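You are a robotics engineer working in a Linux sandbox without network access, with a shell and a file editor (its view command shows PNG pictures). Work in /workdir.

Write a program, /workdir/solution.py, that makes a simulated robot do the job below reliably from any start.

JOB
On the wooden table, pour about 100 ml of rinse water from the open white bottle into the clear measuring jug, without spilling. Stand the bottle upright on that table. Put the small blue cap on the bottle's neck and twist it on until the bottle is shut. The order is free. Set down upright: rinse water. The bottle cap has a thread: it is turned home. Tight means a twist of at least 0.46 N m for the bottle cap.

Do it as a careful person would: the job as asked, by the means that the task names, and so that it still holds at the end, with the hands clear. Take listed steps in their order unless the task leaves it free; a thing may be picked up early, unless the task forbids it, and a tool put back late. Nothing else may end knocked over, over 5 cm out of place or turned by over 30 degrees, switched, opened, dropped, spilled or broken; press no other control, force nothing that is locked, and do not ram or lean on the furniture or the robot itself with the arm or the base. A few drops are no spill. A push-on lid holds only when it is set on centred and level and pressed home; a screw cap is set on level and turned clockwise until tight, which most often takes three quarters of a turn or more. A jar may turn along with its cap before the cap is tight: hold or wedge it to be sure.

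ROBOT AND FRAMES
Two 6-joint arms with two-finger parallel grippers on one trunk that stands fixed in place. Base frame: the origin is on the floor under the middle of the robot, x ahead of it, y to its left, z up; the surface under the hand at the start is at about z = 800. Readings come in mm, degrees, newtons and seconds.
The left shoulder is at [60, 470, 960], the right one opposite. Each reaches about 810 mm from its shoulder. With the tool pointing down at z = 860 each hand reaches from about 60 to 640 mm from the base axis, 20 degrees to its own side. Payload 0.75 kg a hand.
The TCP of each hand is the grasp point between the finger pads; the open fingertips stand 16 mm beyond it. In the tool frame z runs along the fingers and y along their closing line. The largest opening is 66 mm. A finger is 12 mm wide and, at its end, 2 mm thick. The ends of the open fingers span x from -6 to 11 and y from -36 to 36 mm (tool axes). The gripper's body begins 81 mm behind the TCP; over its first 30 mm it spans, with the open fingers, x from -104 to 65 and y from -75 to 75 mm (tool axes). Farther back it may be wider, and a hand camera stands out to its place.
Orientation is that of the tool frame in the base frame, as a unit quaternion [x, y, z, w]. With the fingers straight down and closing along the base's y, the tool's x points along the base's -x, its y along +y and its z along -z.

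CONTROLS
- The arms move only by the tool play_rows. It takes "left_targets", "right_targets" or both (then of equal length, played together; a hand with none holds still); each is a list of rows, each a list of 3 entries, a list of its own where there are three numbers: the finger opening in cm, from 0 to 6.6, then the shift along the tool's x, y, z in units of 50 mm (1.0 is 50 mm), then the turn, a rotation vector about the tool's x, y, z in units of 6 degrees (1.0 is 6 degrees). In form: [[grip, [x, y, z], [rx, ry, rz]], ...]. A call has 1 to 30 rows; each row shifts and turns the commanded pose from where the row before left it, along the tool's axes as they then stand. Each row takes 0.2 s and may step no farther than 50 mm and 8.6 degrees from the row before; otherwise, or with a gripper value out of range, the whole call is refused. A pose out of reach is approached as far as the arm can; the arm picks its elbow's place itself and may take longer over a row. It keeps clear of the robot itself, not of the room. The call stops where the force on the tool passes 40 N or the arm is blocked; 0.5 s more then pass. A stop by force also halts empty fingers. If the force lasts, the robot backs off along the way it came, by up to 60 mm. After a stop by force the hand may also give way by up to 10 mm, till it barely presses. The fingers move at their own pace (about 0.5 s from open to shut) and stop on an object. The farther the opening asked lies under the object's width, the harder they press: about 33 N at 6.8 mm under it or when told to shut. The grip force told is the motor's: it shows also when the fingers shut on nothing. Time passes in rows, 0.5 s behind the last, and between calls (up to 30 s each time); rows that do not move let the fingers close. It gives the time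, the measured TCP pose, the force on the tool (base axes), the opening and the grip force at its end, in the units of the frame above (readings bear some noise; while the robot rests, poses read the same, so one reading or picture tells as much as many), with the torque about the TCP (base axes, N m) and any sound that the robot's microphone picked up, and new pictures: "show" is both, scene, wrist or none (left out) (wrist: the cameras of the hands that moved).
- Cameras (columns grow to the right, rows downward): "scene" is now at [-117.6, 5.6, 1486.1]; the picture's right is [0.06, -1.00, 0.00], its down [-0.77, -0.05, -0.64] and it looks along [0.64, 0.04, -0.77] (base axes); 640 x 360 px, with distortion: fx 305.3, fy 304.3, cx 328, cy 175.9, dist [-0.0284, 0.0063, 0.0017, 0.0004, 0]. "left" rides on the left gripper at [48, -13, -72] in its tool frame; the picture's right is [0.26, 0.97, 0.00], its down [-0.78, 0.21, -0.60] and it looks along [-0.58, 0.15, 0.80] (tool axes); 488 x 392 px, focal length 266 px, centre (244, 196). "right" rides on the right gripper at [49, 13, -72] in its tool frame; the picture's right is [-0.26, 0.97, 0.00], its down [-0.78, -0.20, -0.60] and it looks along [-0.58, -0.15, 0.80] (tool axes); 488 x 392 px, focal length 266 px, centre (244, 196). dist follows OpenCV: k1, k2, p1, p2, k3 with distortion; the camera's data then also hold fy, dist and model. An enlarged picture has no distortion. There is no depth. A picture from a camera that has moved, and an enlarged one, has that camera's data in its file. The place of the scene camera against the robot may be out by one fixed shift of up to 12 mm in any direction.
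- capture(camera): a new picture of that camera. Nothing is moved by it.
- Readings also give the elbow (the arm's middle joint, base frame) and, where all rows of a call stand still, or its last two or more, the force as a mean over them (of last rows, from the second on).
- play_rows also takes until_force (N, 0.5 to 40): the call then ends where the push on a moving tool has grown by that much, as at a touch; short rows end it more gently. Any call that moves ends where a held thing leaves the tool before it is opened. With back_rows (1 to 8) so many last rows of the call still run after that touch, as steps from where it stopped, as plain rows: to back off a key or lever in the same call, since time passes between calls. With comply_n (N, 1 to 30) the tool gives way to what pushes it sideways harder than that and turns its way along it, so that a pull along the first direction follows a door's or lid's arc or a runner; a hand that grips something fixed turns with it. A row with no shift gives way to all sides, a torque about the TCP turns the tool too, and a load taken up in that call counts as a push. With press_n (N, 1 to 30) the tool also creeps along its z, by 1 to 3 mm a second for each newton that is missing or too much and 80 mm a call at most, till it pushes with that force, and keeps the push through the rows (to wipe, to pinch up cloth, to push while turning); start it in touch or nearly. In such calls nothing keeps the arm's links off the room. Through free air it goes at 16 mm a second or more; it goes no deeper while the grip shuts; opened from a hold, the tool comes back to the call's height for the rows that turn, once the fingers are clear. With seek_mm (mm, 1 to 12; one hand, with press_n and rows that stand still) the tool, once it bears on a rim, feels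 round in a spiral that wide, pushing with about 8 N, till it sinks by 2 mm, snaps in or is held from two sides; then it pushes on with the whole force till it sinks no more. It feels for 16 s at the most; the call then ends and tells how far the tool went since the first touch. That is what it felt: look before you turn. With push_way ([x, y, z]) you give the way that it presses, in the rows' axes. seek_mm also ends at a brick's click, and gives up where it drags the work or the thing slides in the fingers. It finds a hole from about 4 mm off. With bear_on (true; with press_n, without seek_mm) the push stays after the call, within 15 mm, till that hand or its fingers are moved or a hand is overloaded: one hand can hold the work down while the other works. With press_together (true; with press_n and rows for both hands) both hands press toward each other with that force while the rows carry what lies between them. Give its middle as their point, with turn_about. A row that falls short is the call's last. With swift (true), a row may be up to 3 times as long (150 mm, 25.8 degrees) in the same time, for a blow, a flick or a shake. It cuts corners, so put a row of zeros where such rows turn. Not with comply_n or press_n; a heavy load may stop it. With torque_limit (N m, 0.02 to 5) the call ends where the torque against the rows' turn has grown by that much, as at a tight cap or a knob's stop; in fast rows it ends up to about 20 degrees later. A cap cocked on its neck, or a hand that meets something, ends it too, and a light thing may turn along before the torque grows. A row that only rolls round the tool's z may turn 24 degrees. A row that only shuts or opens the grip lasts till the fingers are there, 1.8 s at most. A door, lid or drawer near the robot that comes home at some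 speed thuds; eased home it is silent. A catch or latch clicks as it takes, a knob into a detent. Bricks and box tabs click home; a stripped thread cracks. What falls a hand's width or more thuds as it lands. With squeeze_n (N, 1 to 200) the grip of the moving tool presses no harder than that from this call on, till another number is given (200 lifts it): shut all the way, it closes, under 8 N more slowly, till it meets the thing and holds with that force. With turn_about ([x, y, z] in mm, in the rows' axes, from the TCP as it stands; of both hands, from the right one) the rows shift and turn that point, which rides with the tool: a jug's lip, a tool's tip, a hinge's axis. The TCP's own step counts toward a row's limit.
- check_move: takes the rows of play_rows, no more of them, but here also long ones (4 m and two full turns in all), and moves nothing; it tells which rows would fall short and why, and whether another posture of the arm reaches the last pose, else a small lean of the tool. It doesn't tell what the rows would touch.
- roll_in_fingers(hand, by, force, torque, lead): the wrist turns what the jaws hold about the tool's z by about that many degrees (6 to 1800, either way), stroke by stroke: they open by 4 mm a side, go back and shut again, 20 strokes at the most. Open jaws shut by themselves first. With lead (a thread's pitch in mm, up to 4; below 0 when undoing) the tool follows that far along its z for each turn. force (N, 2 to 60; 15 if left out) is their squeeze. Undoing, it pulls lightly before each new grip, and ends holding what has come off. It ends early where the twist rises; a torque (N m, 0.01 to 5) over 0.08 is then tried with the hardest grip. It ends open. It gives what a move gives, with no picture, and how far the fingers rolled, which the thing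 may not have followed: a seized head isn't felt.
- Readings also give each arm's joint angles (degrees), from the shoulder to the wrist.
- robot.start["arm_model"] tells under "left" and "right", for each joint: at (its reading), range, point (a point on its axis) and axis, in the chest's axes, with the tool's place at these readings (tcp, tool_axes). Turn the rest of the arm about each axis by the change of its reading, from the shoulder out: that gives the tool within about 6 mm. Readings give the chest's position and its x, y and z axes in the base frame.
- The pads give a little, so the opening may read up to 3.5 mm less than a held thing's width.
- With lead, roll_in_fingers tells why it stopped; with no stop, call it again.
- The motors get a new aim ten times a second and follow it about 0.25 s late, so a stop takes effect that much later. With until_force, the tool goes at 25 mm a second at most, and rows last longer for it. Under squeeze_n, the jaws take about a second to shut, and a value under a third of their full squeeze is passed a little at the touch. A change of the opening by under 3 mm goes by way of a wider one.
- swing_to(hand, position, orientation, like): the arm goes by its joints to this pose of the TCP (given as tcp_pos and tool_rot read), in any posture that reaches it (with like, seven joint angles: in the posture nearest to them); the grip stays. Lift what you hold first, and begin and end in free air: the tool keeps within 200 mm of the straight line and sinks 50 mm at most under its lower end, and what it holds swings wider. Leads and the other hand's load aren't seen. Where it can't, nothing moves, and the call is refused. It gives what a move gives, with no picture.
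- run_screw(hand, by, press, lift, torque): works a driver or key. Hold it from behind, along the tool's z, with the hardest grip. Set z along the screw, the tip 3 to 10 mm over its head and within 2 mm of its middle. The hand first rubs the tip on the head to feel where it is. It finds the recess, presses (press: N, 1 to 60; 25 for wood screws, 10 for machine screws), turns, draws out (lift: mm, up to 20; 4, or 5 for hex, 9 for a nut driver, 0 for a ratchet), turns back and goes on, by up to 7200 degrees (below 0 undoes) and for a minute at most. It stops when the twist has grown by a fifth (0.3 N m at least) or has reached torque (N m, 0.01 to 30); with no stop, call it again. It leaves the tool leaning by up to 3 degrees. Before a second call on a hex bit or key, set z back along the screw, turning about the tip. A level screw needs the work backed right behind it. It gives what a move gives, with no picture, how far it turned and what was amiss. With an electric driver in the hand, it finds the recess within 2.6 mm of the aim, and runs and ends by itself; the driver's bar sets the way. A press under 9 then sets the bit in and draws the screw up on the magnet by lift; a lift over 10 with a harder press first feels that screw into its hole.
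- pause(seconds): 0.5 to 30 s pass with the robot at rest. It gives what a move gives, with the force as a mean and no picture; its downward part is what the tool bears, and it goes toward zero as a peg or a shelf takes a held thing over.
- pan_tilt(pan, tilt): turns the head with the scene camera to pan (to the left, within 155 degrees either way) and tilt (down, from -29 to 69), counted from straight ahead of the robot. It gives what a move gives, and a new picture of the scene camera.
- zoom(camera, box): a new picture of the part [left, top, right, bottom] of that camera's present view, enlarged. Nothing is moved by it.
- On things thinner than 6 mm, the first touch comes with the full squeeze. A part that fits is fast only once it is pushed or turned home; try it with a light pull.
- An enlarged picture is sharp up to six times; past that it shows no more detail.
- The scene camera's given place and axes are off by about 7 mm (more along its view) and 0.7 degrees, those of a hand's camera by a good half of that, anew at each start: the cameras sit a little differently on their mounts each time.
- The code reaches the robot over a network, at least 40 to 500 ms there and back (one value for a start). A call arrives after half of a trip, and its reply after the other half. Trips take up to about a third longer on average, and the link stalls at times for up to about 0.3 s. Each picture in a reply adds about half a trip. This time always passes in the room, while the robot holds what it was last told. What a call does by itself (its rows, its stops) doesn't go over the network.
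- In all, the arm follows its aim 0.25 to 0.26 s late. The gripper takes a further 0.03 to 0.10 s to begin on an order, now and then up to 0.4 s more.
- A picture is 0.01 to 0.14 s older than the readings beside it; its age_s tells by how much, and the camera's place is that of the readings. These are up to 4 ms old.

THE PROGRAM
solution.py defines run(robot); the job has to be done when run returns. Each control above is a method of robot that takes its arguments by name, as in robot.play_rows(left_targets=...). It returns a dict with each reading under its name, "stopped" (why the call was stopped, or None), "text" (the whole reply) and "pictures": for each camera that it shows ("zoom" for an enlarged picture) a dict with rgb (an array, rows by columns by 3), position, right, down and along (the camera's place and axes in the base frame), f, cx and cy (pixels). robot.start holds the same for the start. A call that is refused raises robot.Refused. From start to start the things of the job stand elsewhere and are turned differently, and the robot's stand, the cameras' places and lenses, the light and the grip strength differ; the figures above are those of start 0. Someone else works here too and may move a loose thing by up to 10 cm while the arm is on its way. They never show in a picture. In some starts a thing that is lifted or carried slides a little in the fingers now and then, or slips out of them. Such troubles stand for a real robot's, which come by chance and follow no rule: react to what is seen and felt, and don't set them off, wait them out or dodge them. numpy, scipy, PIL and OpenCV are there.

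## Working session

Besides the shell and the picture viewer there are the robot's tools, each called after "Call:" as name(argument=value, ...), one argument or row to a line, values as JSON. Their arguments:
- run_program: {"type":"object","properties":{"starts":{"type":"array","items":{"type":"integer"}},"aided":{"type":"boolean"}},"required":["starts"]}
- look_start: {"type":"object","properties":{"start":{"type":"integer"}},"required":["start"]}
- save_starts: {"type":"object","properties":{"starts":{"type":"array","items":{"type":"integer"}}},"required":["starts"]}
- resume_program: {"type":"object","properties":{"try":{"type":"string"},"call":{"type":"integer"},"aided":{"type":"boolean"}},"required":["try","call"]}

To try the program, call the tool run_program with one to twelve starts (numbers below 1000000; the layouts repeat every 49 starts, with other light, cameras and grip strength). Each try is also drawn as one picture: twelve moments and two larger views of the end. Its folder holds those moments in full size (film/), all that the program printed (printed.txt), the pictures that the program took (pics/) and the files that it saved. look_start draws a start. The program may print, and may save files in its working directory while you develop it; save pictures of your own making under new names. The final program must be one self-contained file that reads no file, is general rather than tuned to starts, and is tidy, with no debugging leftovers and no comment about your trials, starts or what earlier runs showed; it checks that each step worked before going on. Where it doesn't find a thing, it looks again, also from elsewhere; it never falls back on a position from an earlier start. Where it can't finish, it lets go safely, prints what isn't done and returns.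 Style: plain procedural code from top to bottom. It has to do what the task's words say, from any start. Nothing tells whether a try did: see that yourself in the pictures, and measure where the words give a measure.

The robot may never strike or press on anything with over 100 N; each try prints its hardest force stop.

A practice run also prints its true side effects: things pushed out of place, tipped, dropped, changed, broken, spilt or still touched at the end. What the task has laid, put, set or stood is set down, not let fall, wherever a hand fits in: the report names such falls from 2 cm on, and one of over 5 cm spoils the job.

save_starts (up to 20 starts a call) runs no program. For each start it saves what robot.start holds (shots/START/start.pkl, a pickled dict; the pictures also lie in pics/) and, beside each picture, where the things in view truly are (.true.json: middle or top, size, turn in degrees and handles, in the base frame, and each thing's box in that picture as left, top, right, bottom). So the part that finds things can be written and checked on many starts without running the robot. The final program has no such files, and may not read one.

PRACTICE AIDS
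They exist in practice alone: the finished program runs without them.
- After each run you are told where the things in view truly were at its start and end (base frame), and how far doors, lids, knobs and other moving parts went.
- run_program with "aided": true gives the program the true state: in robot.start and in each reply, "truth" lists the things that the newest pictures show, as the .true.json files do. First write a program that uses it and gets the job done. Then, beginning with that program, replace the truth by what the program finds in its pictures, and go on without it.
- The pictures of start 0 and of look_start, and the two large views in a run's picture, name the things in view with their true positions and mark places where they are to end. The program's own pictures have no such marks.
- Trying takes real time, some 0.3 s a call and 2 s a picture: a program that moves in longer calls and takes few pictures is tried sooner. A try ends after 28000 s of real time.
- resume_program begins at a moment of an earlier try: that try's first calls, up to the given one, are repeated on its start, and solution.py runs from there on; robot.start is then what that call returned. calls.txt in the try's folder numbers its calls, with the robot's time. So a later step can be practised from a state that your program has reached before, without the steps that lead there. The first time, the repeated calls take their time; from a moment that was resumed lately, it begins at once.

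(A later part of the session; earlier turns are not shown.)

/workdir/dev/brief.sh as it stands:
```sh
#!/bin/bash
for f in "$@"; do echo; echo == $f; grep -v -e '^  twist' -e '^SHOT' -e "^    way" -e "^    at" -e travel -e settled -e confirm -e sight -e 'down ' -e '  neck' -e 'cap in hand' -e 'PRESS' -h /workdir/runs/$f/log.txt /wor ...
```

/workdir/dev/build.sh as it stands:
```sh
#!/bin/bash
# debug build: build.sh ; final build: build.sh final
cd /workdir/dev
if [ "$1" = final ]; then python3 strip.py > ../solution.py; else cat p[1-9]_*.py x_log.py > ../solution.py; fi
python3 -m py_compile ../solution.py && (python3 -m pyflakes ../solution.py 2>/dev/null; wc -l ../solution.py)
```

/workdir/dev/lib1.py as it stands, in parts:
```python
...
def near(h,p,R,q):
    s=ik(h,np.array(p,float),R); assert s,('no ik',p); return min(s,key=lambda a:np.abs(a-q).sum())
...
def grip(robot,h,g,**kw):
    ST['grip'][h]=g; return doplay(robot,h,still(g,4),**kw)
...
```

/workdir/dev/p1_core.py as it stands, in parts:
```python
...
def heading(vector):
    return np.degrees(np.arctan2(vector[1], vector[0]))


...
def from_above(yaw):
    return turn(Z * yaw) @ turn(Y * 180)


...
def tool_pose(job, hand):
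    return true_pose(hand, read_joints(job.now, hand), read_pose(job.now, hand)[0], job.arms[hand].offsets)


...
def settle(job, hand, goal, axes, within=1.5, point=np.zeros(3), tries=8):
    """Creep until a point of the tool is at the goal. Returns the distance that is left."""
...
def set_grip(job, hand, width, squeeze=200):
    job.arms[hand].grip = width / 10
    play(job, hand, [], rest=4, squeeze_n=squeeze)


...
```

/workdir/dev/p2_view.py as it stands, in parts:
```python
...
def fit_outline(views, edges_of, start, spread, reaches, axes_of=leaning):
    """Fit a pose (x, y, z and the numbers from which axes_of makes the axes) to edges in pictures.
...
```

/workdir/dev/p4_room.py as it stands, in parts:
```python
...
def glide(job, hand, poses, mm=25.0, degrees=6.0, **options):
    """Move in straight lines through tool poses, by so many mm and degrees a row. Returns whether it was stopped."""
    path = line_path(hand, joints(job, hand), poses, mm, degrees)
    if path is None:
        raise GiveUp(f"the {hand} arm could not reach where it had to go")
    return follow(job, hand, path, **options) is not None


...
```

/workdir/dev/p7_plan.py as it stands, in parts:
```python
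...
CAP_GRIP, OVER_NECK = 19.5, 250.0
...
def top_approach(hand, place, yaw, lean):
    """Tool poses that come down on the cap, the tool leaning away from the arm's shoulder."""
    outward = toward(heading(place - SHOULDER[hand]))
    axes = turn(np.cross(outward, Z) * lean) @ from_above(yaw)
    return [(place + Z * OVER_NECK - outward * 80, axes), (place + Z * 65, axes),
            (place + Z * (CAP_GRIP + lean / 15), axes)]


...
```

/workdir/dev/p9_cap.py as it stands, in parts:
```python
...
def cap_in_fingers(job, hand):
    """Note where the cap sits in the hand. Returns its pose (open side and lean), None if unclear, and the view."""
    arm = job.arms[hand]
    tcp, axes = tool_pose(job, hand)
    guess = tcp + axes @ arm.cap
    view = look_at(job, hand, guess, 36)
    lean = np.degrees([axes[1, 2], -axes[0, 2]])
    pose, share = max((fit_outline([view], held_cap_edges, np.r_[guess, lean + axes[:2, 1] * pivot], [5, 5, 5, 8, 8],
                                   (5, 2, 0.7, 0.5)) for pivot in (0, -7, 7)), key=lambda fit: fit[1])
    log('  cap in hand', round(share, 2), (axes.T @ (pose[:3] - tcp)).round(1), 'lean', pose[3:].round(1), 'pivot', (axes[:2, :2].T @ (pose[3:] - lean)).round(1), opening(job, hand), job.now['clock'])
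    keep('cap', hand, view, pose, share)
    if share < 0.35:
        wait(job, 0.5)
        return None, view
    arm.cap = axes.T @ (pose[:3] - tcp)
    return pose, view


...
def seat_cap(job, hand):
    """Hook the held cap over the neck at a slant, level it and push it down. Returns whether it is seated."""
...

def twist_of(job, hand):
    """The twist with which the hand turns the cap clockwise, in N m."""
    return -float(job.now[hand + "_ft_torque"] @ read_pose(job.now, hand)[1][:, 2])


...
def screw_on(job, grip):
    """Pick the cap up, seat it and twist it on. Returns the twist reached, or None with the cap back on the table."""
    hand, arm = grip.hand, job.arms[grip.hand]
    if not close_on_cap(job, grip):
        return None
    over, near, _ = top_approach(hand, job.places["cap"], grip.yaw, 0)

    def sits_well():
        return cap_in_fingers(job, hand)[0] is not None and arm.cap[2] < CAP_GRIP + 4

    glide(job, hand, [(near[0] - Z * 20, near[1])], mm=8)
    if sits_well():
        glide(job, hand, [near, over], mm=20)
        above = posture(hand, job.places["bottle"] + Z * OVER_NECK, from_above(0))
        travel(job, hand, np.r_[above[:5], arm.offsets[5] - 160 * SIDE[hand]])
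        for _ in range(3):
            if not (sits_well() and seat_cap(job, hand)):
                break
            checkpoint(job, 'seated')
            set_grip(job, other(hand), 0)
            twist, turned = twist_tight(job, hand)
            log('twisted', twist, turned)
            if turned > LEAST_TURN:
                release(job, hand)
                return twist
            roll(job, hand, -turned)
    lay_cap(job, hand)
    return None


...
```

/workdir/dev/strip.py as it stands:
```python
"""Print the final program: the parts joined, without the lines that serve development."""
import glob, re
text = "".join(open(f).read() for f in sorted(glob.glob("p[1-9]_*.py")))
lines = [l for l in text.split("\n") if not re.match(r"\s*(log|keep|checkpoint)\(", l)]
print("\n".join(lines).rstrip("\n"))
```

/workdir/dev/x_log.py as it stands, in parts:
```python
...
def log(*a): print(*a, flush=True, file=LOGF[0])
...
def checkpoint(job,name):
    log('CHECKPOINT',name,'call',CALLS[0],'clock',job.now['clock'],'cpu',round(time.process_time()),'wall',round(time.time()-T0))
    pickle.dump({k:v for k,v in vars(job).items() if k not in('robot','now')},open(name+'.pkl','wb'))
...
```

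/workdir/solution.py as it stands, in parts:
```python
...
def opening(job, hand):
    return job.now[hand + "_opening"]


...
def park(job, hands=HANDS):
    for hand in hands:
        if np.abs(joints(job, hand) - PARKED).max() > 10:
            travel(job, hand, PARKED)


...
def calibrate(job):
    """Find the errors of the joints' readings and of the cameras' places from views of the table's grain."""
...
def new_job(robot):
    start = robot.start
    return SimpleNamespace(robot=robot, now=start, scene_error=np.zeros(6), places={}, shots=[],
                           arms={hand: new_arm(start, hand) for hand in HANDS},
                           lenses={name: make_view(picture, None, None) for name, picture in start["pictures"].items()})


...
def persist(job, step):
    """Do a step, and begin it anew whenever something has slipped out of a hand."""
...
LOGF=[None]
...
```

```bash
cd /workdir; dev/brief.sh 056_start49 056_start57 056_start50 056_start53; for r in runs/056_start*; do echo $r $(grep -e twisted -e seated? -e PRESS $r/log.txt | cut -c1-110 | tr '\n' ' '); done
```

```text
== 056_start49

calibrated 0.21 [ -0.09 -0.14 -0.08 -2.56 -12.08 11.82] [-0.68 0.12 -0.3 0.29 1.33 -1.83] [ 2.98 0.43 -0.43 -7.12 -1.83 4.3 ]
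CHECKPOINT calibrated call 56 clock 134.1 cpu 24 wall 161
pour plan (ease=0.22, hand='right', grip=(ease=1.0, place=([466.32, 39.79, 800. ]), yaw=81.44), end=(place=([573.24, -83.48, 800. ]), yaw=65.98, sense=-1, watcher='left', , ease=0.22)) 134.1
gripped right 29.6 32.9 156.4 [1.6|29.6] c0 [2.0|29.6] c0 [2.1|29.6] c1 [2.1|29.6] c2 [2.1|29.6] [2.1|29.6] SW SW [16.2|27.5]
 draw back 0.14 0.68 SW [16.3|27.4]
pour plan (ease=0.16, hand='right', grip=(ease=0.88, place=([581.12, -76.28, 800. ]), yaw=67.07), end=(place=([576.01, -82.83, 800. ]), yaw=65.92, sense=-1, watcher='left', , ease=0.17)) 239.2
gripped right 29.9 32.8 256.2 [-0.1|29.9] c0 [0.7|29.9] c0 [0.7|29.9] c1 [0.7|29.9] [0.7|29.9] SW SW [1.4|29.8]
 tilted 81.5 81.29 [-32.8 16.6 241. ] 29.8 29.8 282.2 L=32.4 L=32.0 [1.4|29.8]
 tilted 85.09 85.39 [-33.7 17.2 240.1] 29.8 29.7 295.2 L=93.7 L=94.3
 draw back 0.11 0.64 SW
stand (ease=0.82, hand='right', grip=(ease=1.0, place=([576.01, -82.83, 800. ]), yaw=65.92), end=(ease=0.84, place=([340., 80., 800.]), yaw=83.01)) c0 [8.4|28.6]
CHECKPOINT poured call 191 clock 332.9 cpu 43 wall 741
move 0.0 (ease=0.83, hand='right', grip=(ease=1.0, place=([586.30, -78.42, 800. ]), yaw=6.64), end=(ease=0.84, place=([340., 80., 800.]), yaw=13.01))
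gripped right 29.8 32.4 400.2 [0.5|29.8] c0 [0.6|29.8] c0 [0.6|29.8] c1 [0.6|29.8] c2 [0.6|29.8] c3 [0.7|29.8]
cap plan (ease=0.86, hold=(ease=1.0, place=([342.01, 82.96, 800. ]), yaw=22.97), grip=(ease=0.58, hand='left', yaw=61.40, lean=0)) 434.4
holding right 55.8 6.0 0.1
holding right 55.7 6.2 0.3 459.8
cap gripped 36.1 472.1
cap plan (ease=0.88, hold=(ease=1.0, place=([342.45, 84.72, 800. ]), yaw=23.01), grip=(ease=0.58, hand='left', yaw=61.46, lean=0)) 518.1
holding right 53.7 6.6 1.9
holding right 52.4 7.4 2.9 543.2
cap gripped 36.0 561.6
seated? [-0.3 0.5 -8.4] [ 0.1 -0.3] 584.5
CHECKPOINT seated call 363 clock 584.5 cpu 69 wall 1027
twisted 0.80 267.0
final 0.66 [-0.6 -0.1 -0.3] [ 0.8 -3.1]
Done: about 94 ml are poured, the bottle stands upright and its cap is tight.
cpu 70 wall 1087 calls 402
== 056_start57

calibrated 0.16 [ 0.01 -0.17 0.96 -3.93 4.76 1.81] [ 0.13 -0.01 0.11 -0.16 -0.04 1.37] [-1.02 -0.38 0.48 2.66 0.47 4.67]
CHECKPOINT calibrated call 55 clock 139.9 cpu 25 wall 167
pour plan (ease=0.98, hand='right', grip=(ease=0.99, place=([480.02, -24.24, 800. ]), yaw=-3.29), end=(place=([523.22, -73.66 , 800. ]), yaw=-2.58, sense=-1, watcher='left', , ease=0.98)) 139.9
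gripped right 29.9 32.9 170.1 [0.6|29.9] c0 [1.3|29.9] c0 [1.4|29.9] c1 [1.4|29.9] [1.4|29.9] SW SW [8.1|28.7]
 draw back 1.0 0.64 SW SW [8.0|28.7]
pour plan (ease=0.97, hand='right', grip=(ease=1.0, place=([527.60, -80.46, 800. ]), yaw=-10.20), end=(place=([523.22, -73.66 , 800. ]), yaw=-2.58, sense=-1, watcher='left', , ease=0.98)) 236.4
gripped right 30.3 33.4 260.4 [0.6|30.3] c0 [0.8|30.3] c0 [0.9|30.3] c1 [1.0|30.3] [1.0|30.3] SW SW [1.7|30.3]
 tilted 81.5 82.17 [ 0.7 34.9 238.3] 30.3 30.2 294.6 L=43.7 L=43.9 [1.8|30.2]
 tilted 85.56 85.7 [ -1.2 34.9 240.6] 30.2 30.2 310.4 L=110.2 L=109.6
 draw back 1.0 0.60 SW SW
stand (ease=0.76, hand='right', grip=(ease=1.0, place=([523.22, -73.66 , 800. ]), yaw=-2.58), end=(ease=0.82, place=([380., 120., 800.]), yaw=41.52)) c0 [2.0|30.0] c1 [2.1|30.0] c2 [2.0|30.0] c3 [2.0|30.0]
CHECKPOINT poured call 193 clock 359.9 cpu 40 wall 755
cap plan (ease=0.80, hold=(ease=0.85, place=([386.17, 114.25, 800. ]), yaw=30.82), grip=(ease=0.89, hand='left', yaw=117.78, lean=0)) 368.8
holding right 53.5 6.9 1.7
holding right 52.6 9.7 2.7 406.9
cap gripped 35.9 430.9
cap plan (ease=0.82, hold=(ease=0.84, place=([386.83, 116.42, 800. ]), yaw=30.86), grip=(ease=0.89, hand='left', yaw=117.72, lean=0)) 481.2
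holding right 55.6 6.2 0.7
holding right 55.7 5.3 0.9 509.7
cap gripped 35.5 531.5
seated? [-0.2 -0.2 -9.6] [0.2 0.8] 553.7
CHECKPOINT seated call 315 clock 553.7 cpu 47 wall 964
twisted 0.87 272.0
final 0.68 [-1. -0.2 -1.7] [ 0.9 -6.6]
Done: about 110 ml are poured, the bottle stands upright and its cap is tight.
cpu 47 wall 1037 calls 355
== 056_start50

calibrated 0.18 [-0.02 -0.26 -0.23 3.32 1.21 4.25] [-1.52 -0.17 -0.28 3.2 0.97 1.71] [ 0.25 -0.32 0.38 0.08 -1.91 -3.32]
CHECKPOINT calibrated call 57 clock 152.2 cpu 24 wall 173
pour plan (ease=0.65, hand='right', grip=(ease=0.51, place=([571.74, 63.48, 800. ]), yaw=66.19), end=(place=([ 571.52 , -107.85, 800. ]), yaw=52.52, sense=-1, watcher='left', , ease=0.94)) 152.2
gripped right 30.5 33.0 180.2 [-0.4|30.5] c0d [0.5|30.5] c1 [2.9|30.6] c1 [3.0|30.6] c2 [2.8|30.5] [2.8|30.5] SW SW [2.6|30.3]
 tilted 81.5 81.97 [-28.9 22.2 238.8] 30.3 30.3 220.8 L=77.0 L=77.5 [2.8|30.3]
 tilted 83.06 82.97 [-29. 22.9 236.1] 30.3 30.3 237.2 L=101.9 L=101.8
 draw back 0.76 1.0 SW
stand (ease=0.78, hand='right', grip=(ease=1.0, place=([ 571.52 , -107.85, 800. ]), yaw=52.52), end=(ease=0.82, place=([380., 120., 800.]), yaw=81.52)) c0 [3.2|30.2] c1 [3.1|30.2] c2 [3.1|30.2] c3 [3.0|30.2]
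CHECKPOINT poured call 137 clock 288.1 cpu 34 wall 722
move 0.0 (ease=0.93, hand='left', grip=(ease=1.0, place=([382.34, 143.30, 800. ]), yaw=-115.38), end=(ease=0.93, place=([380., 120., 800.]), yaw=-117.56))
gripped left 30.3 33.3 346.0 [-0.7|30.3] c0 [-0.7|30.3] c1 [-0.6|30.3]
cap plan (ease=0.95, hold=(ease=0.86, place=([376.79, 119.07, 800. ]), yaw=31.72), grip=(ease=0.78, hand='left', yaw=65.29, lean=0)) 391.4
holding right 52.9 6.0 -1.4
holding right 52.8 5.7 -1.2 419.6
cap gripped 36.3 436.2
seated? [-1. 0.7 -9. ] [0.2 0.5] 461.1
CHECKPOINT seated call 241 clock 461.1 cpu 43 wall 936
twisted 0.89 277.0
final 0.66 [-0.6 -0. -0.7] [ 0.8 -3.7]
Done: about 102 ml are poured, the bottle stands upright and its cap is tight.
cpu 44 wall 1012 calls 282
== 056_start53

calibrated 0.18 [-0.2 -0.44 -0.45 -6.23 5.51 12.33] [-0.7 0.04 0.01 1.07 2.02 2.42] [ 1.21 -0.05 0.26 -2.51 -0.39 -6.91]
CHECKPOINT calibrated call 56 clock 149.8 cpu 24 wall 174
pour plan (ease=0.95, hand='right', grip=(ease=1.0, place=([455.07, -29.51, 800. ]), yaw=68.11), end=(place=([473.68, -33.66, 800. ]), yaw=63.20, sense=-1, watcher='left', , ease=0.96)) 149.8
gripped right 30.5 32.1 172.9 [-1.8|30.5] c0 [-1.0|30.5] c0 [-1.0|30.5] c1 [-1.1|30.5] [-1.1|30.5] SW SW [-0.4|30.3]
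 tilted 81.5 81.51 [-33.6 19.6 234.4] 30.3 30.3 206.8 L=25.8 L=25.7 [-0.4|30.3]
 tilted 85.31 85.37 [-35.4 20. 233.9] 30.3 30.3 222.8 L=86.2 L=88.2 [-0.2|30.2]
 tilted 85.77 85.91 [-33.1 19.9 233.4] 30.2 30.2 239.5 L=107.7 L=107.5
 draw back 1.0 0.98 SW SW
stand (ease=0.81, hand='right', grip=(ease=1.0, place=([473.68, -33.66, 800. ]), yaw=63.20), end=(ease=0.84, place=([340., 80., 800.]), yaw=83.01)) c0 [0.0|30.2] c1 [4.5|29.4] c2 [4.5|29.4]
CHECKPOINT poured call 142 clock 284.7 cpu 34 wall 779
cap plan (ease=0.82, hold=(ease=1.0, place=([344.94 , 82.39, 800. ]), yaw=22.71), grip=(ease=0.50, hand='left', yaw=10.96, lean=0)) 291.5
holding right 54.9 9.4 0.2
holding right 54.9 8.7 0.3 319.3
cap gripped 36.0 335.4
seated? [ 0.2 -0. -8.3] [-0.6 -0.4] 366.8
CHECKPOINT seated call 195 clock 366.8 cpu 38 wall 890
twisted 0.88 267.0
final 0.68 [-1.1 -0. -1.3] [ 1.2 -5.2]
Done: about 108 ml are poured, the bottle stands upright and its cap is tight.
cpu 39 wall 971 calls 234runs/056_start49 seated? [-0.3 0.5 -8.4] [ 0.1 -0.3] 584.5 twisted 0.8011997722458104 267.0
runs/056_start50 seated? [-1. 0.7 -9. ] [0.2 0.5] 461.1 twisted 0.893853561346504 277.0
runs/056_start51 seated? [ 0.3 -0.1 -8.2] [-1.2 -3.2] 306.2 twisted 0.8757072726291872 267.0
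runs/056_start52 seated? [ 0. -1. -8.9] [-3.9 -1.7] 356.1 seated? [-0.4 -0.2 -8.9] [-0.6 0.7] 377.2 twisted 0.8096485100207671 262.0
runs/056_start53 seated? [ 0.2 -0. -8.3] [-0.6 -0.4] 366.8 twisted 0.8875240234494051 267.0
runs/056_start54 seated? [ 0. -0.1 -8.9] [-0.3 0.6] 391.9 twisted 0.8363066270444588 267.0
runs/056_start55 seated? [-0.4 -0.1 -9.3] [0.1 0.8] 386.2 twisted 0.8299183124371738 267.0
runs/056_start56 seated? [-1. 0.7 -9. ] [-2.2 -0.8] 360.7 twisted 0.8750739533066388 277.0
runs/056_start57 seated? [-0.2 -0.2 -9.6] [0.2 0.8] 553.7 twisted 0.8710150284601904 272.0
runs/056_start58 seated? [-0.8 0.5 -8.2] [0.7 0.5] 322.0 twisted 0.8283433579652859 262.0
runs/056_start59 seated? [-1.3 0.9 -8.4] [0.1 0.6] 336.1 twisted 0.808449100844729 262.0
runs/056_start60 seated? [-0.3 0.1 -9.3] [0.8 0.5] 394.7 twisted 0.9365844352542672 277.0
```

```bash
cd /workdir; for s in 49 57; do echo == $s; grep -A22 -m1 'cap gripped' runs/056_start$s/log.txt | cut -c1-190; done; echo; grep -B30 -m1 'gripped left 30.3' runs/056_start50/log.txt | cut -c1-200; sed -n 1,40p dev/v.py; cat dev/mont.py
```

```text
== 49
cap gripped 36.1 472.1
  cap in hand 0.88 [-1.1 -0.8 20. ] lean [1.3 0. ] pivot [ 0. -1.] 36.1 474.1
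  travel left [ 54.  25.  57.  -0.  98. 158.] [10]
  cap in hand 0.86 [-0.3 -0.8 25. ] lean [-0.1 -0.1] pivot [-0.1  0.3] 36.1 481.0
  travel left [ 39.   4.  87.  -0.  89. 100.] [10]
  settled left 1 [ 0.2 -0.6  1.6  0.1 -0.  -0.2] [-0.16 -0.71 -0.01 -0.31  0.37  0.06]
  travel left [  0. -12.  80.   0. 100.   0.] [10]
  travel right [  0. -12.  80.   0. 100.   0.] [10]
  confirm bottle scene 0.95 [342.5  84.7 800. ]
  confirm jug scene 0.78 [ 721.3 -148.8  800. ]
  confirm cap scene 0.92 [420.3 183.1 800. ]
cap plan namespace(ease=0.88123030576815, hold=namespace(ease=1.0, place=array([342.45001152,  84.72293323, 800.        ]), yaw=23.01602818966345), grip=namespace(ease=0.5824641276402559, ha
  travel right [ 82.  24.  82. -99.  61. -71.] [10]
  confirm jug scene 0.8 [ 721.2 -148.9  800. ]
  confirm cap scene 0.22 [419.9 183.1 800. ]
  confirm cap right 0.93 [419.9 183.4 800. ]
  sight bottle right 1.0 [340.7  83.7 990.3] [-1.7 -1.  -0. ]
  settled right 1 [-0.8 -0.3 -0.9 -0.   0.3  0.1] [ 0.06 -1.12  0.87  0.13 -0.27  0.46]
  sight bottle right 0.84 [340.4  83.6 990.5] [-0.3 -0.1  0.2]
  settled right 0 [ 0.2 -0.1 -0.7  0.  -0.3 -0.4] [ 0.09 -0.9   0.64  0.15  0.23  0.33]
  sight bottle right 1.0 [340.4  83.9 990.3] [-0.1  0.3 -0.2]
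  settled right 1 [-0.4  0.6  0.8 -0.   0.3  0.1] [ 0.16 -1.02  0.69  0.32 -0.05  0.28]
  settled right 4 [-0.4  0.2  0.4 -0.2 -0.   0.1] [ 0.29 -1.23  0.92  0.1   0.03  0.66]
== 57
cap gripped 35.9 430.9
  cap in hand 0.89 [ 0.8  0.2 19.9] lean [0.7 1. ] pivot [-0.3 -0.5] 35.9 433.1
  travel left [ 47.  26.  56.  -0.  99. 161.] [10]
  cap in hand 0.64 [ 2.1  0.2 23.9] lean [-5.2 -2.3] pivot [-0.1  6. ] 35.9 440.1
  travel left [ 32.  21.  63.  -0.  96. 150.] [10]
  settled left 1 [-0.2 -0.6  0.1  0.2  0.  -0.1] [ 0.08 -1.19  0.34  0.35 -0.24 -0.14]
  travel left [  0. -12.  80.   0. 100.   0.] [10]
  travel right [  0. -12.  80.   0. 100.   0.] [10]
  confirm bottle scene 0.93 [386.8 116.4 800. ]
  confirm jug scene 0.85 [ 516.8 -233.7  800. ]
  confirm cap scene 0.52 [520.3 180.6 800. ]
cap plan namespace(ease=0.8231049311998005, hold=namespace(ease=0.8411073121855448, place=array([386.83587886, 116.42001595, 800.        ]), yaw=30.86728663906586), grip=namespace(ease=0.896
  travel right [  75.   27.   78. -104.   46.  -70.] [10]
  confirm jug scene 0.69 [ 521.5 -235.8  800. ]
  confirm cap scene 0.17 [504.6 180.7 800. ]
  confirm cap left 0.94 [519.8 179.8 800. ]
  sight bottle right 0.95 [386.6 118.7 986.2] [-0.2  2.3 -0.5]
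  settled right 1 [ 0.   0.5  0.1  0.2 -0.   0.1] [-0.04 -0.56 -0.4  -0.33  0.19  0.28]
  sight bottle right 0.91 [386.3 118.8 986. ] [-0.3  0.1 -0.3]
  settled right 1 [ 0.3 -1.3 -0.1 -0.   0.2 -0.3] [ 0.04 -0.85  0.38 -0.19  0.21  0.37]
  sight bottle right 0.96 [386.2 118.6 986.5] [-0.1 -0.2  0.6]
  settled right 1 [ 0.9 -0.   0.2  0.1  0.1 -0.3] [ 0.06 -0.77  0.05  0.26  0.27  0.02]
  settled right 2 [ 0.4 -0.1  0.4  0.1 -0.1  0.1] [-0.11 -0.77 -0.17 -0.4   0.17  0.46]

  in hand right 0.9 [ 0.4 -0.1 -0.4  0.  -0.4] slide 3.2 opening 30.2 264.6
  carried 1 True [-0.7  0.   0.4]
  in hand right 0.93 [ 0.4 -0.1  0.   0.  -0.4] slide 3.1 opening 30.2 268.1
  carried 2 True [ 0.6 -0.6  3.4]
  in hand right 0.9 [ 0.4 -0.1  0.   0.  -0.4] slide 3.1 opening 30.2 271.5
  carried 3 True [ 0.1 -1.1 -0.5]
  in hand right 0.87 [ 0.3 -0.1  0.1  0.  -0.3] slide 3.0 opening 30.2 275.1
  settled right 0 [ 0.6  0.   0.8  0.2  0.2 -0.2] [ 0.19 -1.02 -0.28  0.68  0.16 -0.04]
  down 6 -2.0
  down 11 -2.1
CHECKPOINT poured call 137 clock 288.1 cpu 34 wall 722
  travel right [  0. -12.  80.   0. 100.   0.] [10]
  confirm bottle scene 0.95 [382.3 143.3 800. ]
  confirm jug scene 0.91 [ 699.8 -205.9  800. ]
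  confirm cap scene 0.0 [471.3 182.9 800. ]
  travel left [ 91.  -2. 108. -54.  85. -74.] [10]
  travel left [-16. -36. 137.  55.  68.  92.] [-17, -14, -30, 9]
  confirm cap left 1.0 [474.6 177.7 800. ]
  travel left [  0. -12.  80.   0. 100.   0.] [10]
move 0.0 namespace(ease=0.9314310235929251, hand='left', grip=namespace(ease=1.0, place=array([382.34447244, 143.30597233, 800.        ]), yaw=-115.38396401228493), end=namespace(ease=0.93482726068961
  travel left [ 15.  19.  90.  86. 100.  71.] [10]
  confirm jug scene 0.87 [ 699.8 -205.9  800. ]
  confirm cap scene 0.0 [474.6 177.7 800. ]
  sight bottle left 0.86 [384.  142.6 989.9] [ 1.7 -0.7  1.9]
  settled left 0 [ 0.4  0.8 -1.3 -0.1  0.1 -0. ] [ 0.19 -0.93  0.45 -0.11 -0.44  0.02]
  sight bottle left 0.93 [384.1 143.5 991.9] [0.  0.9 2. ]
  settled left 0 [ 0.9  0.4 -0.6 -0.1 -0.3 -0.1] [ 0.13 -0.88  0.33 -0.21 -0.38 -0.2 ]
  sight bottle left 0.98 [384.  143.8 992.1] [-0.1  0.3  0.2]
  settled left 1 [ 0.  -0.1  0.9  0.1 -0.  -0.1] [ 0.1  -0.95  0.14 -0.36 -0.37  0.07]
  settled left 0 [ 0.  -0.1  0.9  0.1 -0.  -0.1] [ 0.1  -0.95  0.14 -0.36 -0.37  0.07]
gripped left 30.3 33.3 346.0
import pickle,json,sys,time,glob,os
import numpy as np
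for _f in sorted(glob.glob('/workdir/dev/p[0-9]_*.py'))+['/workdir/dev/x_log.py']: exec(compile(open(_f).read(),_f,'exec'))
def V(p):
    if 'jpg' in p: p['rgb']=cv2.imdecode(p['jpg'],-1)
    return make_view(p,np.array(p['position']),p['axes'] if 'axes' in p else picture_axes(p))
def kept(run):
    if not run.startswith('/'): run=sorted(glob.glob('/workdir/runs/%s*'%run))[0]
    return [tuple(V(o) if isinstance(o,dict) and o.get('view') else o for o in k) for k in pickle.load(open(run+'/log.pkl','rb'))]
def dots(im,view,P,col=(0,255,0),s=1,rad=1):
    for u in project(view,P).reshape(-1,2):
        if np.abs(u).max()<5000: cv2.circle(im,(int((u[0]*s-.5)*16),int((u[1]*s-.5)*16)),int(rad*16),col,-1,cv2.LINE_AA,4)
def big(view,s=2): return cv2.resize(view.rgb,None,fx=s,fy=s,interpolation=cv2.INTER_CUBIC)
def save(ims,name='/workdir/dev/m.png',cols=3):
    w=max(i.shape[1] for i in ims);h=max(i.shape[0] for i in ims);rows=(len(ims)+cols-1)//cols
    W=np.zeros((h*rows,w*min(cols,len(ims)),3),np.uint8)
    for k,i in enumerate(ims): W[k//cols*h:k//cols*h+i.shape[0],k%cols*w:k%cols*w+i.shape[1]]=i if i.ndim==3 else i[...,None]
    cv2.imwrite(name,W[:,:,::-1])
import sys
from PIL import Image
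def mont(files,out,cols=3,scale=1.0):
    ims=[Image.open(f).convert('RGB') for f in files]
    ims=[i.resize((int(i.width*scale),int(i.height*scale))) if scale!=1 else i for i in ims]
    w=max(i.width for i in ims);h=max(i.height for i in ims)
    rows=(len(ims)+cols-1)//cols
    W=Image.new('RGB',(w*cols,h*rows))
    for k,i in enumerate(ims): W.paste(i,((k%cols)*w,(k//cols)*h))
    W.save(out)
if __name__=='__main__':
    mont(sys.argv[3:],'/workdir/dev/m.png',int(sys.argv[1]),float(sys.argv[2]))
```

```bash
cd /workdir/dev; python3 - <<'E'
def sub(f,a,b):
    s=open(f).read(); assert s.count(a)==1,(f,a,s.count(a)); open(f,'w').write(s.replace(a,b))
sub('p9_cap.py',"""    pose, share = max((fit_outline([view], held_cap_edges, np.r_[guess, lean + axes[:2, 1] * pivot], [5, 5, 5, 8, 8],
                                   (5, 2, 0.7, 0.5)) for pivot in (0, -7, 7)), key=lambda fit: fit[1])
""","""    starts = [np.r_[guess + axes[:, 2] * slide, lean + axes[:2, 1] * pivot] for slide in (0, 7) for pivot in (0, -7, 7)]
    pose, share = max((fit_outline([view], held_cap_edges, start, [5, 5, 5, 8, 8], (5, 2, 0.7, 0.5)) for start in starts),
                      key=lambda fit: fit[1])
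""")
sub('p9_cap.py',"""def twist_of(job, hand):""","""def grip_deeper(job, hand):
    \"\"\"Take a new, full grip of the seated cap.\"\"\"
    arm, (tcp, axes) = job.arms[hand], tool_pose(job, hand)
    cap, arm.cap = tcp + axes @ arm.cap, Z * CAP_GRIP
    set_grip(job, hand, 50)
    settle(job, hand, cap, from_above(heading(-axes[:, 0])), 1.2, arm.cap)
    set_grip(job, hand, 0)
    log('deeper', cap_in_fingers(job, hand)[0])


def twist_of(job, hand):""")
sub('p9_cap.py',"""    over, near, _ = top_approach(hand, job.places["cap"], grip.yaw, 0)

    def sits_well():
        return cap_in_fingers(job, hand)[0] is not None and arm.cap[2] < CAP_GRIP + 4

    glide(job, hand, [(near[0] - Z * 20, near[1])], mm=8)
    if sits_well():
""","""    over, near, _ = top_approach(hand, job.places["cap"], grip.yaw, 0)
    glide(job, hand, [(near[0] - Z * 20, near[1])], mm=8)
    if cap_in_fingers(job, hand)[0] is not None and arm.cap[2] < CAP_GRIP + 4:
""")
sub('p9_cap.py',"""            if not (sits_well() and seat_cap(job, hand)):
                break
            checkpoint(job, 'seated')
""","""            if cap_in_fingers(job, hand)[0] is None or not seat_cap(job, hand):
                break
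            checkpoint(job, 'seated')
            if arm.cap[2] > CAP_GRIP + 2:
                grip_deeper(job, hand)
""")
E
cat ex.sh; cat e27.py; grep -h 'CHECKPOINT poured' ../runs/056_start{51,52,54,55,58,59}/log.txt
```

```text
#!/bin/bash
cd /workdir/dev; f=$1; shift; cat p[1-9]_*.py x_log.py $f > ../solution.py; echo "$@" >> ../solution.py; python3 -m py_compile ../solution.py


class Stop(Exception): pass
def stand_for_capping(job, hand, held):
    jug=job.places['jug']
    vw=look_at(job,'scene',jug+Z*10,65); print('RESULT',MODE[0],[(round(s.tilt,1),round(s.ml)) for s in job.shots],held.watcher,'scene',[np.round(x,2) for x in fit_water(vw,jug)])
    tcp,axes=tool_pose(job,hand)
    glide(job,hand,[(np.r_[tcp[:2],TABLE+340]+unit(held.place-jug)*20,axes)],mm=10)
    print('z',tool_pose(job,hand)[0])
    q=joints(job,hand); goal=max((q+[d,0,0,0,0,0] for d in (22,-22)),key=lambda g: distance(forward(hand,g)[0],jug)-1000*(gap_to_sides(arm_balls(hand,g))<0))
    follow(job,hand,joint_path(hand,q,goal,15)); sg=-SIDE[hand]*np.sign(read_joints(job.now,hand)[5]); print('away',distance(tool_pose(job,hand)[0],jug))
    vw=look_at(job,'scene',jug+Z*10,65); keep('x','scene',vw,jug); print('scene',[np.round(x,2) for x in fit_water(vw,jug)])
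    roll(job,hand,sg*150); print('tilt',tilt_of(job,hand))
    wait(job,4); roll(job,hand,sg*25); wait(job,3); print('tilt',tilt_of(job,hand),opening(job,hand))
    keep('y',look(job,'scene'))
    raise Stop
MODE=['pour']
def experiment(robot):
    LOGF[0]=open('log.txt','w')
    for n in REF:
        d=pickle.load(open(f'/workdir/shots/{n}/start.pkl','rb'))
        if np.abs(np.array(d['left_tcp_pos'])-robot.start['left_tcp_pos']).max()<.3 and np.abs(np.array(d['right_tcp_pos'])-robot.start['right_tcp_pos']).max()<.3: MODE[0]='ref'
    if MODE[0]=='ref':
        def pour_shots(job,hand,plan,attempt): job.shots.append(SimpleNamespace(tilt=0,ml=100))
        globals()['pour_shots']=pour_shots
    try: main(robot)
    except Stop: pass
CHECKPOINT poured call 126 clock 226.7 cpu 31 wall 615
CHECKPOINT poured call 135 clock 271.4 cpu 34 wall 679
CHECKPOINT poured call 152 clock 303.9 cpu 33 wall 717
CHECKPOINT poured call 147 clock 297.3 cpu 35 wall 698
CHECKPOINT poured call 133 clock 240.0 cpu 31 wall 615
CHECKPOINT poured call 143 clock 259.1 cpu 36 wall 607
```

```bash
cd /workdir/dev; cat > e28.py <<'E'


import inspect
def experiment(robot):
    LOGF[0]=open('log.txt','w')
    up=[5,7,9][int(abs(robot.start['left_tcp_pos'][0])*10)%3]; print('up',up)
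    src=open(__file__).read() if '__file__' in globals() else ''
    job=new_job(robot); park(job); calibrate(job)
    real_settle=settle; real_close=close_on_cap
    def close(job,grip):
        ok=real_close(job,grip)
        if ok and grip.lean==0:
            h=grip.hand; tcp,axes=tool_pose(job,h); set_grip(job,h,50); real_settle(job,h,tcp+Z*up,axes,0.8); set_grip(job,h,0); log('regripped high',tool_pose(job,h)[0]-tcp,opening(job,h))
            SKIP[0]=True
        return ok
    real_in=cap_in_fingers; SKIP=[False]
    def inf(job,hand):
        if SKIP[0]:
            SKIP[0]=False; return np.zeros(5),None
        return real_in(job,hand)
    globals().update(close_on_cap=close,cap_in_fingers=inf)
    persist(job,shut_bottle); print('shut')
E
./ex.sh e28.py ""
```

```text
(no output)
```

Call:
run_program(
  starts=[51,52,54,55,58,59],
  aided=true,
)

```text
start 51: the program ran to its end; ended at 202 s after 112 calls; force stops 0; side effects: water bottle is still touched; water bottle/cap is still touched; picture: runs/057_start51/film.png
truly, at the start (base frame, mm): rinse water bottle middle [347.0, 49.0, 894.0], turned 135.0 degrees; measuring jug middle [423.0, -133.0, 872.0], turned 52.0 degrees; ring stand top [950.0, 150.0, 800.0], turned -90.0 degrees
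truly, at the end (base frame, mm): rinse water bottle middle [348.0, 50.0, 894.0], turned 135.0 degrees; measuring jug middle [423.0, -133.0, 872.0], turned 52.0 degrees; ring stand top [950.0, 150.0, 800.0], turned -90.0 degrees; bottle cap middle [347.0, 52.0, 1041.0], turned -112.0 degrees
up 5
Traceback (most recent call last):
  File "solution.py", line 1808, in run
    try: (globals().get('experiment') or main)(Counting(robot))
         ~~~~~~~~~~~~~~~~~~~~~~~~~~~~~~~~~~~~~^^^^^^^^^^^^^^^^^
  File "solution.py", line 1833, in experiment
    persist(job,shut_bottle); print('shut')
    ~~~~~~~^^^^^^^^^^^^^^^^^
  File "solution.py", line 1750, in persist
    return step(job)
  File "solution.py", line 1714, in shut_bottle
    twist = screw_on(job, plan.grip)
  File "solution.py", line 1672, in screw_on
    if cap_in_fingers(job, hand)[0] is None or not seat_cap(job, hand):
                                                   ~~~~~~~~^^^^^^^^^^^
  File "solution.py", line 1587, in seat_cap
    glide(job, hand, [(mouth + aside + Z * 18 - slanted @ arm.cap, slanted)], mm=10)
    ~~~~~^^^^^^^^^^^^^^^^^^^^^^^^^^^^^^^^^^^^^^^^^^^^^^^^^^^^^^^^^^^^^^^^^^^^^^^^^^^
  File "solution.py", line 693, in glide
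    raise GiveUp(f"the {hand} arm could not reach where it had to go")
<run_path>.GiveUp: the left arm could not reach where it had to go

cpu 30 wall 201 calls 112

start 52: the program ran to its end; ended at 448 s after 238 calls; force stops 0; side effects: none; picture: runs/057_start52/film.png
truly, at the start (base frame, mm): rinse water bottle middle [418.0, -10.0, 894.0], turned 25.0 degrees; measuring jug middle [433.0, -254.0, 872.0], turned 154.0 degrees; ring stand top [900.0, 50.0, 800.0], turned -90.0 degrees; bottle cap middle [470.0, 180.0, 808.0], turned -90.0 degrees
truly, at the end (base frame, mm): rinse water bottle middle [340.0, 84.0, 894.0], turned 23.0 degrees; measuring jug middle [433.0, -254.0, 872.0], turned 154.0 degrees; ring stand top [900.0, 50.0, 800.0], turned -90.0 degrees; bottle cap middle [340.0, 84.0, 984.0], turned 18.0 degrees
up 5
shut
cpu 42 wall 394 calls 238

start 54: the program ran to its end; ended at 313 s after 159 calls; force stops 0; side effects: none; picture: runs/057_start54/film.png
truly, at the start (base frame, mm): rinse water bottle middle [285.0, 194.0, 894.0], turned -157.0 degrees; measuring jug middle [344.0, -47.0, 872.0], turned 59.0 degrees; ring stand top [900.0, 100.0, 800.0], turned -90.0 degrees; bottle cap middle [470.0, 230.0, 808.0], turned -90.0 degrees
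truly, at the end (base frame, mm): rinse water bottle middle [287.0, 197.0, 894.0], turned -158.0 degrees; measuring jug middle [344.0, -47.0, 872.0], turned 59.0 degrees; ring stand top [900.0, 100.0, 800.0], turned -90.0 degrees; bottle cap middle [287.0, 197.0, 984.0], turned 4.0 degrees
up 9
shut
cpu 37 wall 304 calls 159

start 55: the program ran to its end; ended at 455 s after 239 calls; force stops 4, the hardest at 40 N; side effects: none; picture: runs/057_start55/film.png
truly, at the start (base frame, mm): rinse water bottle middle [614.0, -35.0, 894.0], turned 1.0 degrees; measuring jug middle [531.0, -244.0, 872.0], turned -158.0 degrees; ring stand top [950.0, 50.0, 800.0], turned -90.0 degrees; bottle cap middle [520.0, 180.0, 808.0], turned -90.0 degrees
truly, at the end (base frame, mm): rinse water bottle middle [374.0, 124.0, 894.0], turned -4.0 degrees; measuring jug middle [531.0, -244.0, 872.0], turned -158.0 degrees; ring stand top [950.0, 50.0, 800.0], turned -90.0 degrees; bottle cap middle [374.0, 124.0, 984.0], turned 1.0 degrees
up 5
shut
cpu 49 wall 403 calls 239

start 58: the program ran to its end; ended at 326 s after 194 calls; force stops 0; side effects: none; picture: runs/057_start58/film.png
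truly, at the start (base frame, mm): rinse water bottle middle [454.0, 57.0, 894.0], turned -112.0 degrees; measuring jug middle [452.0, -138.0, 872.0], turned -15.0 degrees; ring stand top [900.0, 50.0, 800.0], turned -90.0 degrees; bottle cap middle [470.0, 180.0, 808.0], turned -90.0 degrees
truly, at the end (base frame, mm): rinse water bottle middle [372.0, 123.0, 894.0], turned -113.0 degrees; measuring jug middle [452.0, -138.0, 872.0], turned -15.0 degrees; ring stand top [900.0, 50.0, 800.0], turned -90.0 degrees; bottle cap middle [372.0, 123.0, 984.0], turned 59.0 degrees
up 5
shut
cpu 39 wall 321 calls 194

start 59: the program ran to its end; ended at 360 s after 208 calls; force stops 0; side effects: none; picture: runs/057_start59/film.png
truly, at the start (base frame, mm): rinse water bottle middle [489.0, -91.0, 894.0], turned 55.0 degrees; measuring jug middle [504.0, -303.0, 872.0], turned -88.0 degrees; ring stand top [900.0, 50.0, 800.0], turned -90.0 degrees; bottle cap middle [470.0, 180.0, 808.0], turned -90.0 degrees
truly, at the end (base frame, mm): rinse water bottle middle [337.0, 77.0, 894.0], turned 56.0 degrees; measuring jug middle [504.0, -303.0, 872.0], turned -88.0 degrees; ring stand top [900.0, 50.0, 800.0], turned -90.0 degrees; bottle cap middle [337.0, 77.0, 984.0], turned -3.0 degrees
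up 9
shut
cpu 44 wall 342 calls 208
```

```bash
cd /workdir; for s in 51 52 54 55 58 59; do echo == $s; grep -e 'cap in hand' -e 'cap plan' -e seated -e deeper -e twisted -e regripped -e STOPPED -e 'gripped' -e '^move' -e DROPPED -e final runs/057_start$s/log.txt | sed -e 's/namespace//g; s/array//g; s/\([0-9]\.[0-9][0-9]\)[0-9]*/\1/g; s/  */ /g' | cut -c1-200; done; tail -5 runs/057_start51/log.txt; head -3 runs/057_start51/log.txt; grep calibrated runs/057_start51/log.txt
```

```text
== 51
cap plan (ease=0.30, hold=(ease=1.0, place=([359.24, 50.59, 800. ]), yaw=20.10), grip=(ease=1.0, hand='left', yaw=128.22, lean=0)) 130.8
cap gripped 36.2 182.8
regripped high [1.21 0.40 5.07] 36.5
 cap in hand 0.69 [-0.1 -0.1 21.3] lean [-2.6 -2.1] pivot [1. 2.9] 36.5 202.2
== 52
move 0.0 (ease=0.84, hand='left', grip=(ease=1.0, place=([416.27, -11.89, 800. ]), yaw=-103.52), end=(ease=0.84, place=([340., 80., 800.]), yaw=-104.32))
gripped left 30.8 32.4 176.2
cap plan (ease=0.84, hold=(ease=1.0, place=([337.05, 77.75, 800. ]), yaw=23.16), grip=(ease=0.93, hand='left', yaw=114.32, lean=0)) 207.8
cap gripped 35.9 262.3
regripped high [ 0.55 -0.24 5.42] 36.1
 cap in hand 0.64 [ 1.1 -0.7 24.1] lean [-4.1 -1.9] pivot [0.3 4.1] 36.1 281.7
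 cap in hand 0.8 [ 0. -0.4 25.4] lean [8. 3.3] pivot [-1.1 -0.6] 36.1 286.5
 cap in hand 0.79 [-0.1 -0.4 25.5] lean [8.3 3.4] pivot [-1.1 -0.8] 36.1 291.8
 cap in hand 0.77 [-0.1 -0.4 25.5] lean [8.4 3.4] pivot [-1.1 -0.8] 36.1 291.8
 cap in hand 0.49 [ 0.1 -0.4 25.2] lean [-3.3 -0.6] pivot [-0.4 2.9] 36.1 299.6
seated? [ 0. -0.5 -8.7] [-3.3 -0.6] 299.6
CHECKPOINT seated call 157 clock 299.6 cpu 40 wall 270
 cap in hand 0.55 [ 2.1 -1.2 16. ] lean [10.7 3.7] pivot [ -0.9 -11.6] 35.9 308.3
deeper [336.58 83.77 979.85 10.69 3.73]
twisted 0.89 610.0
final 0.66 [-0.9 -0. -0.7] [ 1.1 -4.5]
== 54
cap plan (ease=1, hold=(ease=0.73, place=([284.73, 197.37, 800. ]), yaw=51.38), grip=(ease=1.0, hand='left', yaw=120.13, lean=0)) 144.9
cap gripped 35.8 203.3
regripped high [0.39 0.10 9.07] 36.3
 cap in hand 0.85 [-0. 0.9 26. ] lean [0.6 0.1] pivot [-0.1 -0.9] 36.3 218.8
 cap in hand 0.83 [-0.2 0.9 26.2] lean [8.2 3.7] pivot [-0. -1.1] 36.3 222.0
 cap in hand 0.8 [-0.1 0.8 26.1] lean [8.7 3.6] pivot [ 0.2 -1.1] 36.3 225.6
 cap in hand 0.81 [-0.1 0.8 26.1] lean [8.7 3.7] pivot [ 0.1 -1.1] 36.3 225.6
 cap in hand 0.69 [ 0.1 0.9 25.7] lean [0.1 0.2] pivot [-0.2 -0.6] 36.3 232.9
seated? [-0.1 -0.2 -9.9] [0.1 0.2] 232.9
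CHECKPOINT seated call 116 clock 232.9 cpu 36 wall 232
 cap in hand 0.63 [ 1.2 0.8 18.8] lean [-0.1 0. ] pivot [-0.1 0.1] 36.0 239.2
deeper [285.89 199.44 979.17 -0.12 0.00]
twisted 0.83 267.0
final 0.69 [-0.9 -0.4 -1. ] [ 2.5 -4.5]
== 55
move 0.0 (ease=0.57, hand='left', grip=(ease=0.43, place=([615.00, -29.24, 800. ]), yaw=-61.97), end=(ease=1.0, place=([380., 160., 800.]), yaw=-64.09))
gripped left 29.7 32.8 186.2
move 0.08 (ease=0.92, hand='left', grip=(ease=1.0, place=([440.36, 101.61, 800. ]), yaw=-114.08), end=(ease=0.93, place=([380., 120., 800.]), yaw=-117.56))
gripped left 30.0 33.3 247.9
STOPPED left stopped in row 6 (left hand): the force on the tool passed its limit at 40 N (the readings 262.2 [-4.4, 1.5, -0.1] [23.8 33.2 96.3 87.5 92.7 50.3]
STOPPED left stopped in row 7 (left hand): the force on the tool passed its limit at 40 N (the readings 264.5 [-4.7, 2.1, 0.4] [23.7 33.2 96.4 87.8 92.6 49.6]
STOPPED left stopped in row 7 (left hand): the force on the tool passed its limit at 40 N (the readings 266.7 [-4.9, 1.0, -0.4] [23.7 33.2 96.6 88.2 92.4 48.8]
STOPPED left stopped in row 7 (left hand): the force on the tool passed its limit at 40 N (the readings 268.8 [-5.0, 1.9, -0.9] [23.6 33.3 96.6 88.3 92.4 48.3]
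cap plan (ease=1, hold=(ease=0.89, place=([373.48, 123.46 , 800. ]), yaw=92.15), grip=(ease=0.68, hand='left', yaw=118.12, lean=0)) 284.1
cap gripped 35.6 343.5
regripped high [ 1.01 -0.78 5.86] 36.1
 cap in hand 0.79 [ 0.5 -0.4 28.8] lean [0.9 0.8] pivot [-0.4 -1.3] 36.2 358.1
 cap in hand 0.81 [ 0.3 -0.3 29. ] lean [8.9 3.9] pivot [-0.6 -1.7] 36.2 360.9
 cap in hand 0.77 [ 0.3 -0.3 29. ] lean [9. 4.2] pivot [-0.7 -1.5] 36.2 364.7
 cap in hand 0.77 [ 0.3 -0.3 29. ] lean [9.1 4.2] pivot [-0.7 -1.6] 36.2 364.7
 cap in hand 0.68 [ 0.5 -0.3 29. ] lean [0.6 1.2] pivot [-0.7 -0.8] 36.2 372.6
seated? [-0.9 0.4 -9.2] [0.6 1.2] 372.6
CHECKPOINT seated call 195 clock 372.6 cpu 47 wall 335
 cap in hand 0.67 [ 0. -0.2 19. ] lean [0.6 1.3] pivot [-1.2 -1. ] 36.0 381.6
deeper [373.32 127.28 977.37 0.59 1.33]
twisted 0.88 267.0
final 0.67 [-1.2 -0.3 -1.4] [ 1.9 -7.1]
== 58
move 0.0 (ease=0.93, hand='left', grip=(ease=1.0, place=([458.60, 54.93, 800. ]), yaw=-106.15), end=(ease=0.93, place=([380., 120., 800.]), yaw=-107.56))
gripped left 30.1 32.9 160.6
cap plan (ease=0.98, hold=(ease=0.90, place=([374.19, 119.00, 800. ]), yaw=31.92), grip=(ease=0.74, hand='left', yaw=64.91, lean=0)) 185.4
cap gripped 35.8 224.7
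regripped high [0.56 0.38 5.31] 35.8
 cap in hand 0.85 [-0.5 -1.1 23.8] lean [1.5 1.3] pivot [-0.9 -1.4] 35.8 241.6
 cap in hand 0.8 [-0.5 -1.2 23.7] lean [7.8 4.4] pivot [-0.7 -1.2] 35.8 245.0
 cap in hand 0.83 [-0.6 -1.1 23.9] lean [8.2 4.6] pivot [-0.7 -1.5] 35.8 248.2
 cap in hand 0.81 [-0.7 -1.1 23.9] lean [8.1 4.7] pivot [-0.9 -1.4] 35.8 248.2
 cap in hand 0.73 [-0.6 -1. 23.9] lean [0.5 1.5] pivot [-1. -1.3] 36.0 254.7
seated? [-0.3 0.8 -9.5] [0.5 1.5] 254.7
CHECKPOINT seated call 151 clock 254.7 cpu 37 wall 257
 cap in hand 0.65 [ 0.9 -1.2 16.9] lean [0.5 1.3] pivot [-0.5 -0.8] 35.4 260.4
deeper [379.56 120.04 978.81 0.48 1.26]
twisted 0.89 267.0
final 0.68 [-0.7 -0.2 -1. ] [ 1. -4.2]
== 59
move 0.0 (ease=0.84, hand='right', grip=(ease=1.0, place=([498.83, -83.29, 800. ]), yaw=11.38), end=(ease=0.84, place=([340., 80., 800.]), yaw=13.01))
gripped right 30.0 32.4 172.4
cap plan (ease=0.83, hold=(ease=1.0, place=([342.94 , 81.30, 800. ]), yaw=22.83), grip=(ease=0.96, hand='left', yaw=115.90, lean=0)) 204.9
cap gripped 35.8 253.8
regripped high [ 0.72 0.28 11.07] 35.8
 cap in hand 0.78 [-0.9 -0.1 29.5] lean [1.1 0.9] pivot [-0.8 -1.2] 35.8 265.6
 cap in hand 0.72 [-1. -0.2 29.5] lean [8.4 3. ] pivot [-0.5 -1.2] 35.8 269.1
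 cap in hand 0.71 [-1.1 -0.1 29.7] lean [9.3 3.5] pivot [-0.7 -1.5] 35.8 278.9
 cap in hand 0.71 [-1.1 -0.1 29.6] lean [9.3 3.5] pivot [-0.7 -1.5] 35.8 281.0
 cap in hand 0.64 [-1. -0.2 29.7] lean [0.9 0.5] pivot [-0.3 -1.2] 35.8 286.6
seated? [-0. -0.2 -8.8] [0.9 0.5] 286.6
CHECKPOINT seated call 164 clock 286.6 cpu 43 wall 277
 cap in hand 0.59 [ 0.4 -0.2 18.7] lean [0.3 0.6] pivot [-0.7 -0.5] 35.8 293.3
deeper [344.69 81.45 977.54 0.32 0.57]
twisted 0.93 267.0
final 0.67 [-1.1 -0.1 -0.9] [ 0.8 -4.6]
cap gripped 36.2 182.8
  settled left 7 [-0.7  0.2 -0.3  0.3  0.4 -0. ] [ 0.06 -0.85  0.37 -0.85  0.22  0.36]
regripped high [1.21518127 0.40768078 5.07084376] 36.5
  travel left [ 54.  37.  37.  -0. 106. 160.] [10]
  cap in hand 0.69 [-0.1 -0.1 21.3] lean [-2.6 -2.1] pivot [1.  2.9] 36.5 202.2
  travel left [  0. -12.  80.   0. 100.   0.] [10]
  travel right [  0. -12.  80.   0. 100.   0.] [10]
  travel left [ 17.  18.  45.   0. 100. -65.] [10]
calibrated 0.19 [ 0.31 -0.28  0.19 -4.21 -0.58  4.25] [-0.13  0.31 -0.31 -0.15 -2.42  0.25] [ 1.11  0.54 -0.66 -2.58 -3.    6.19]
```

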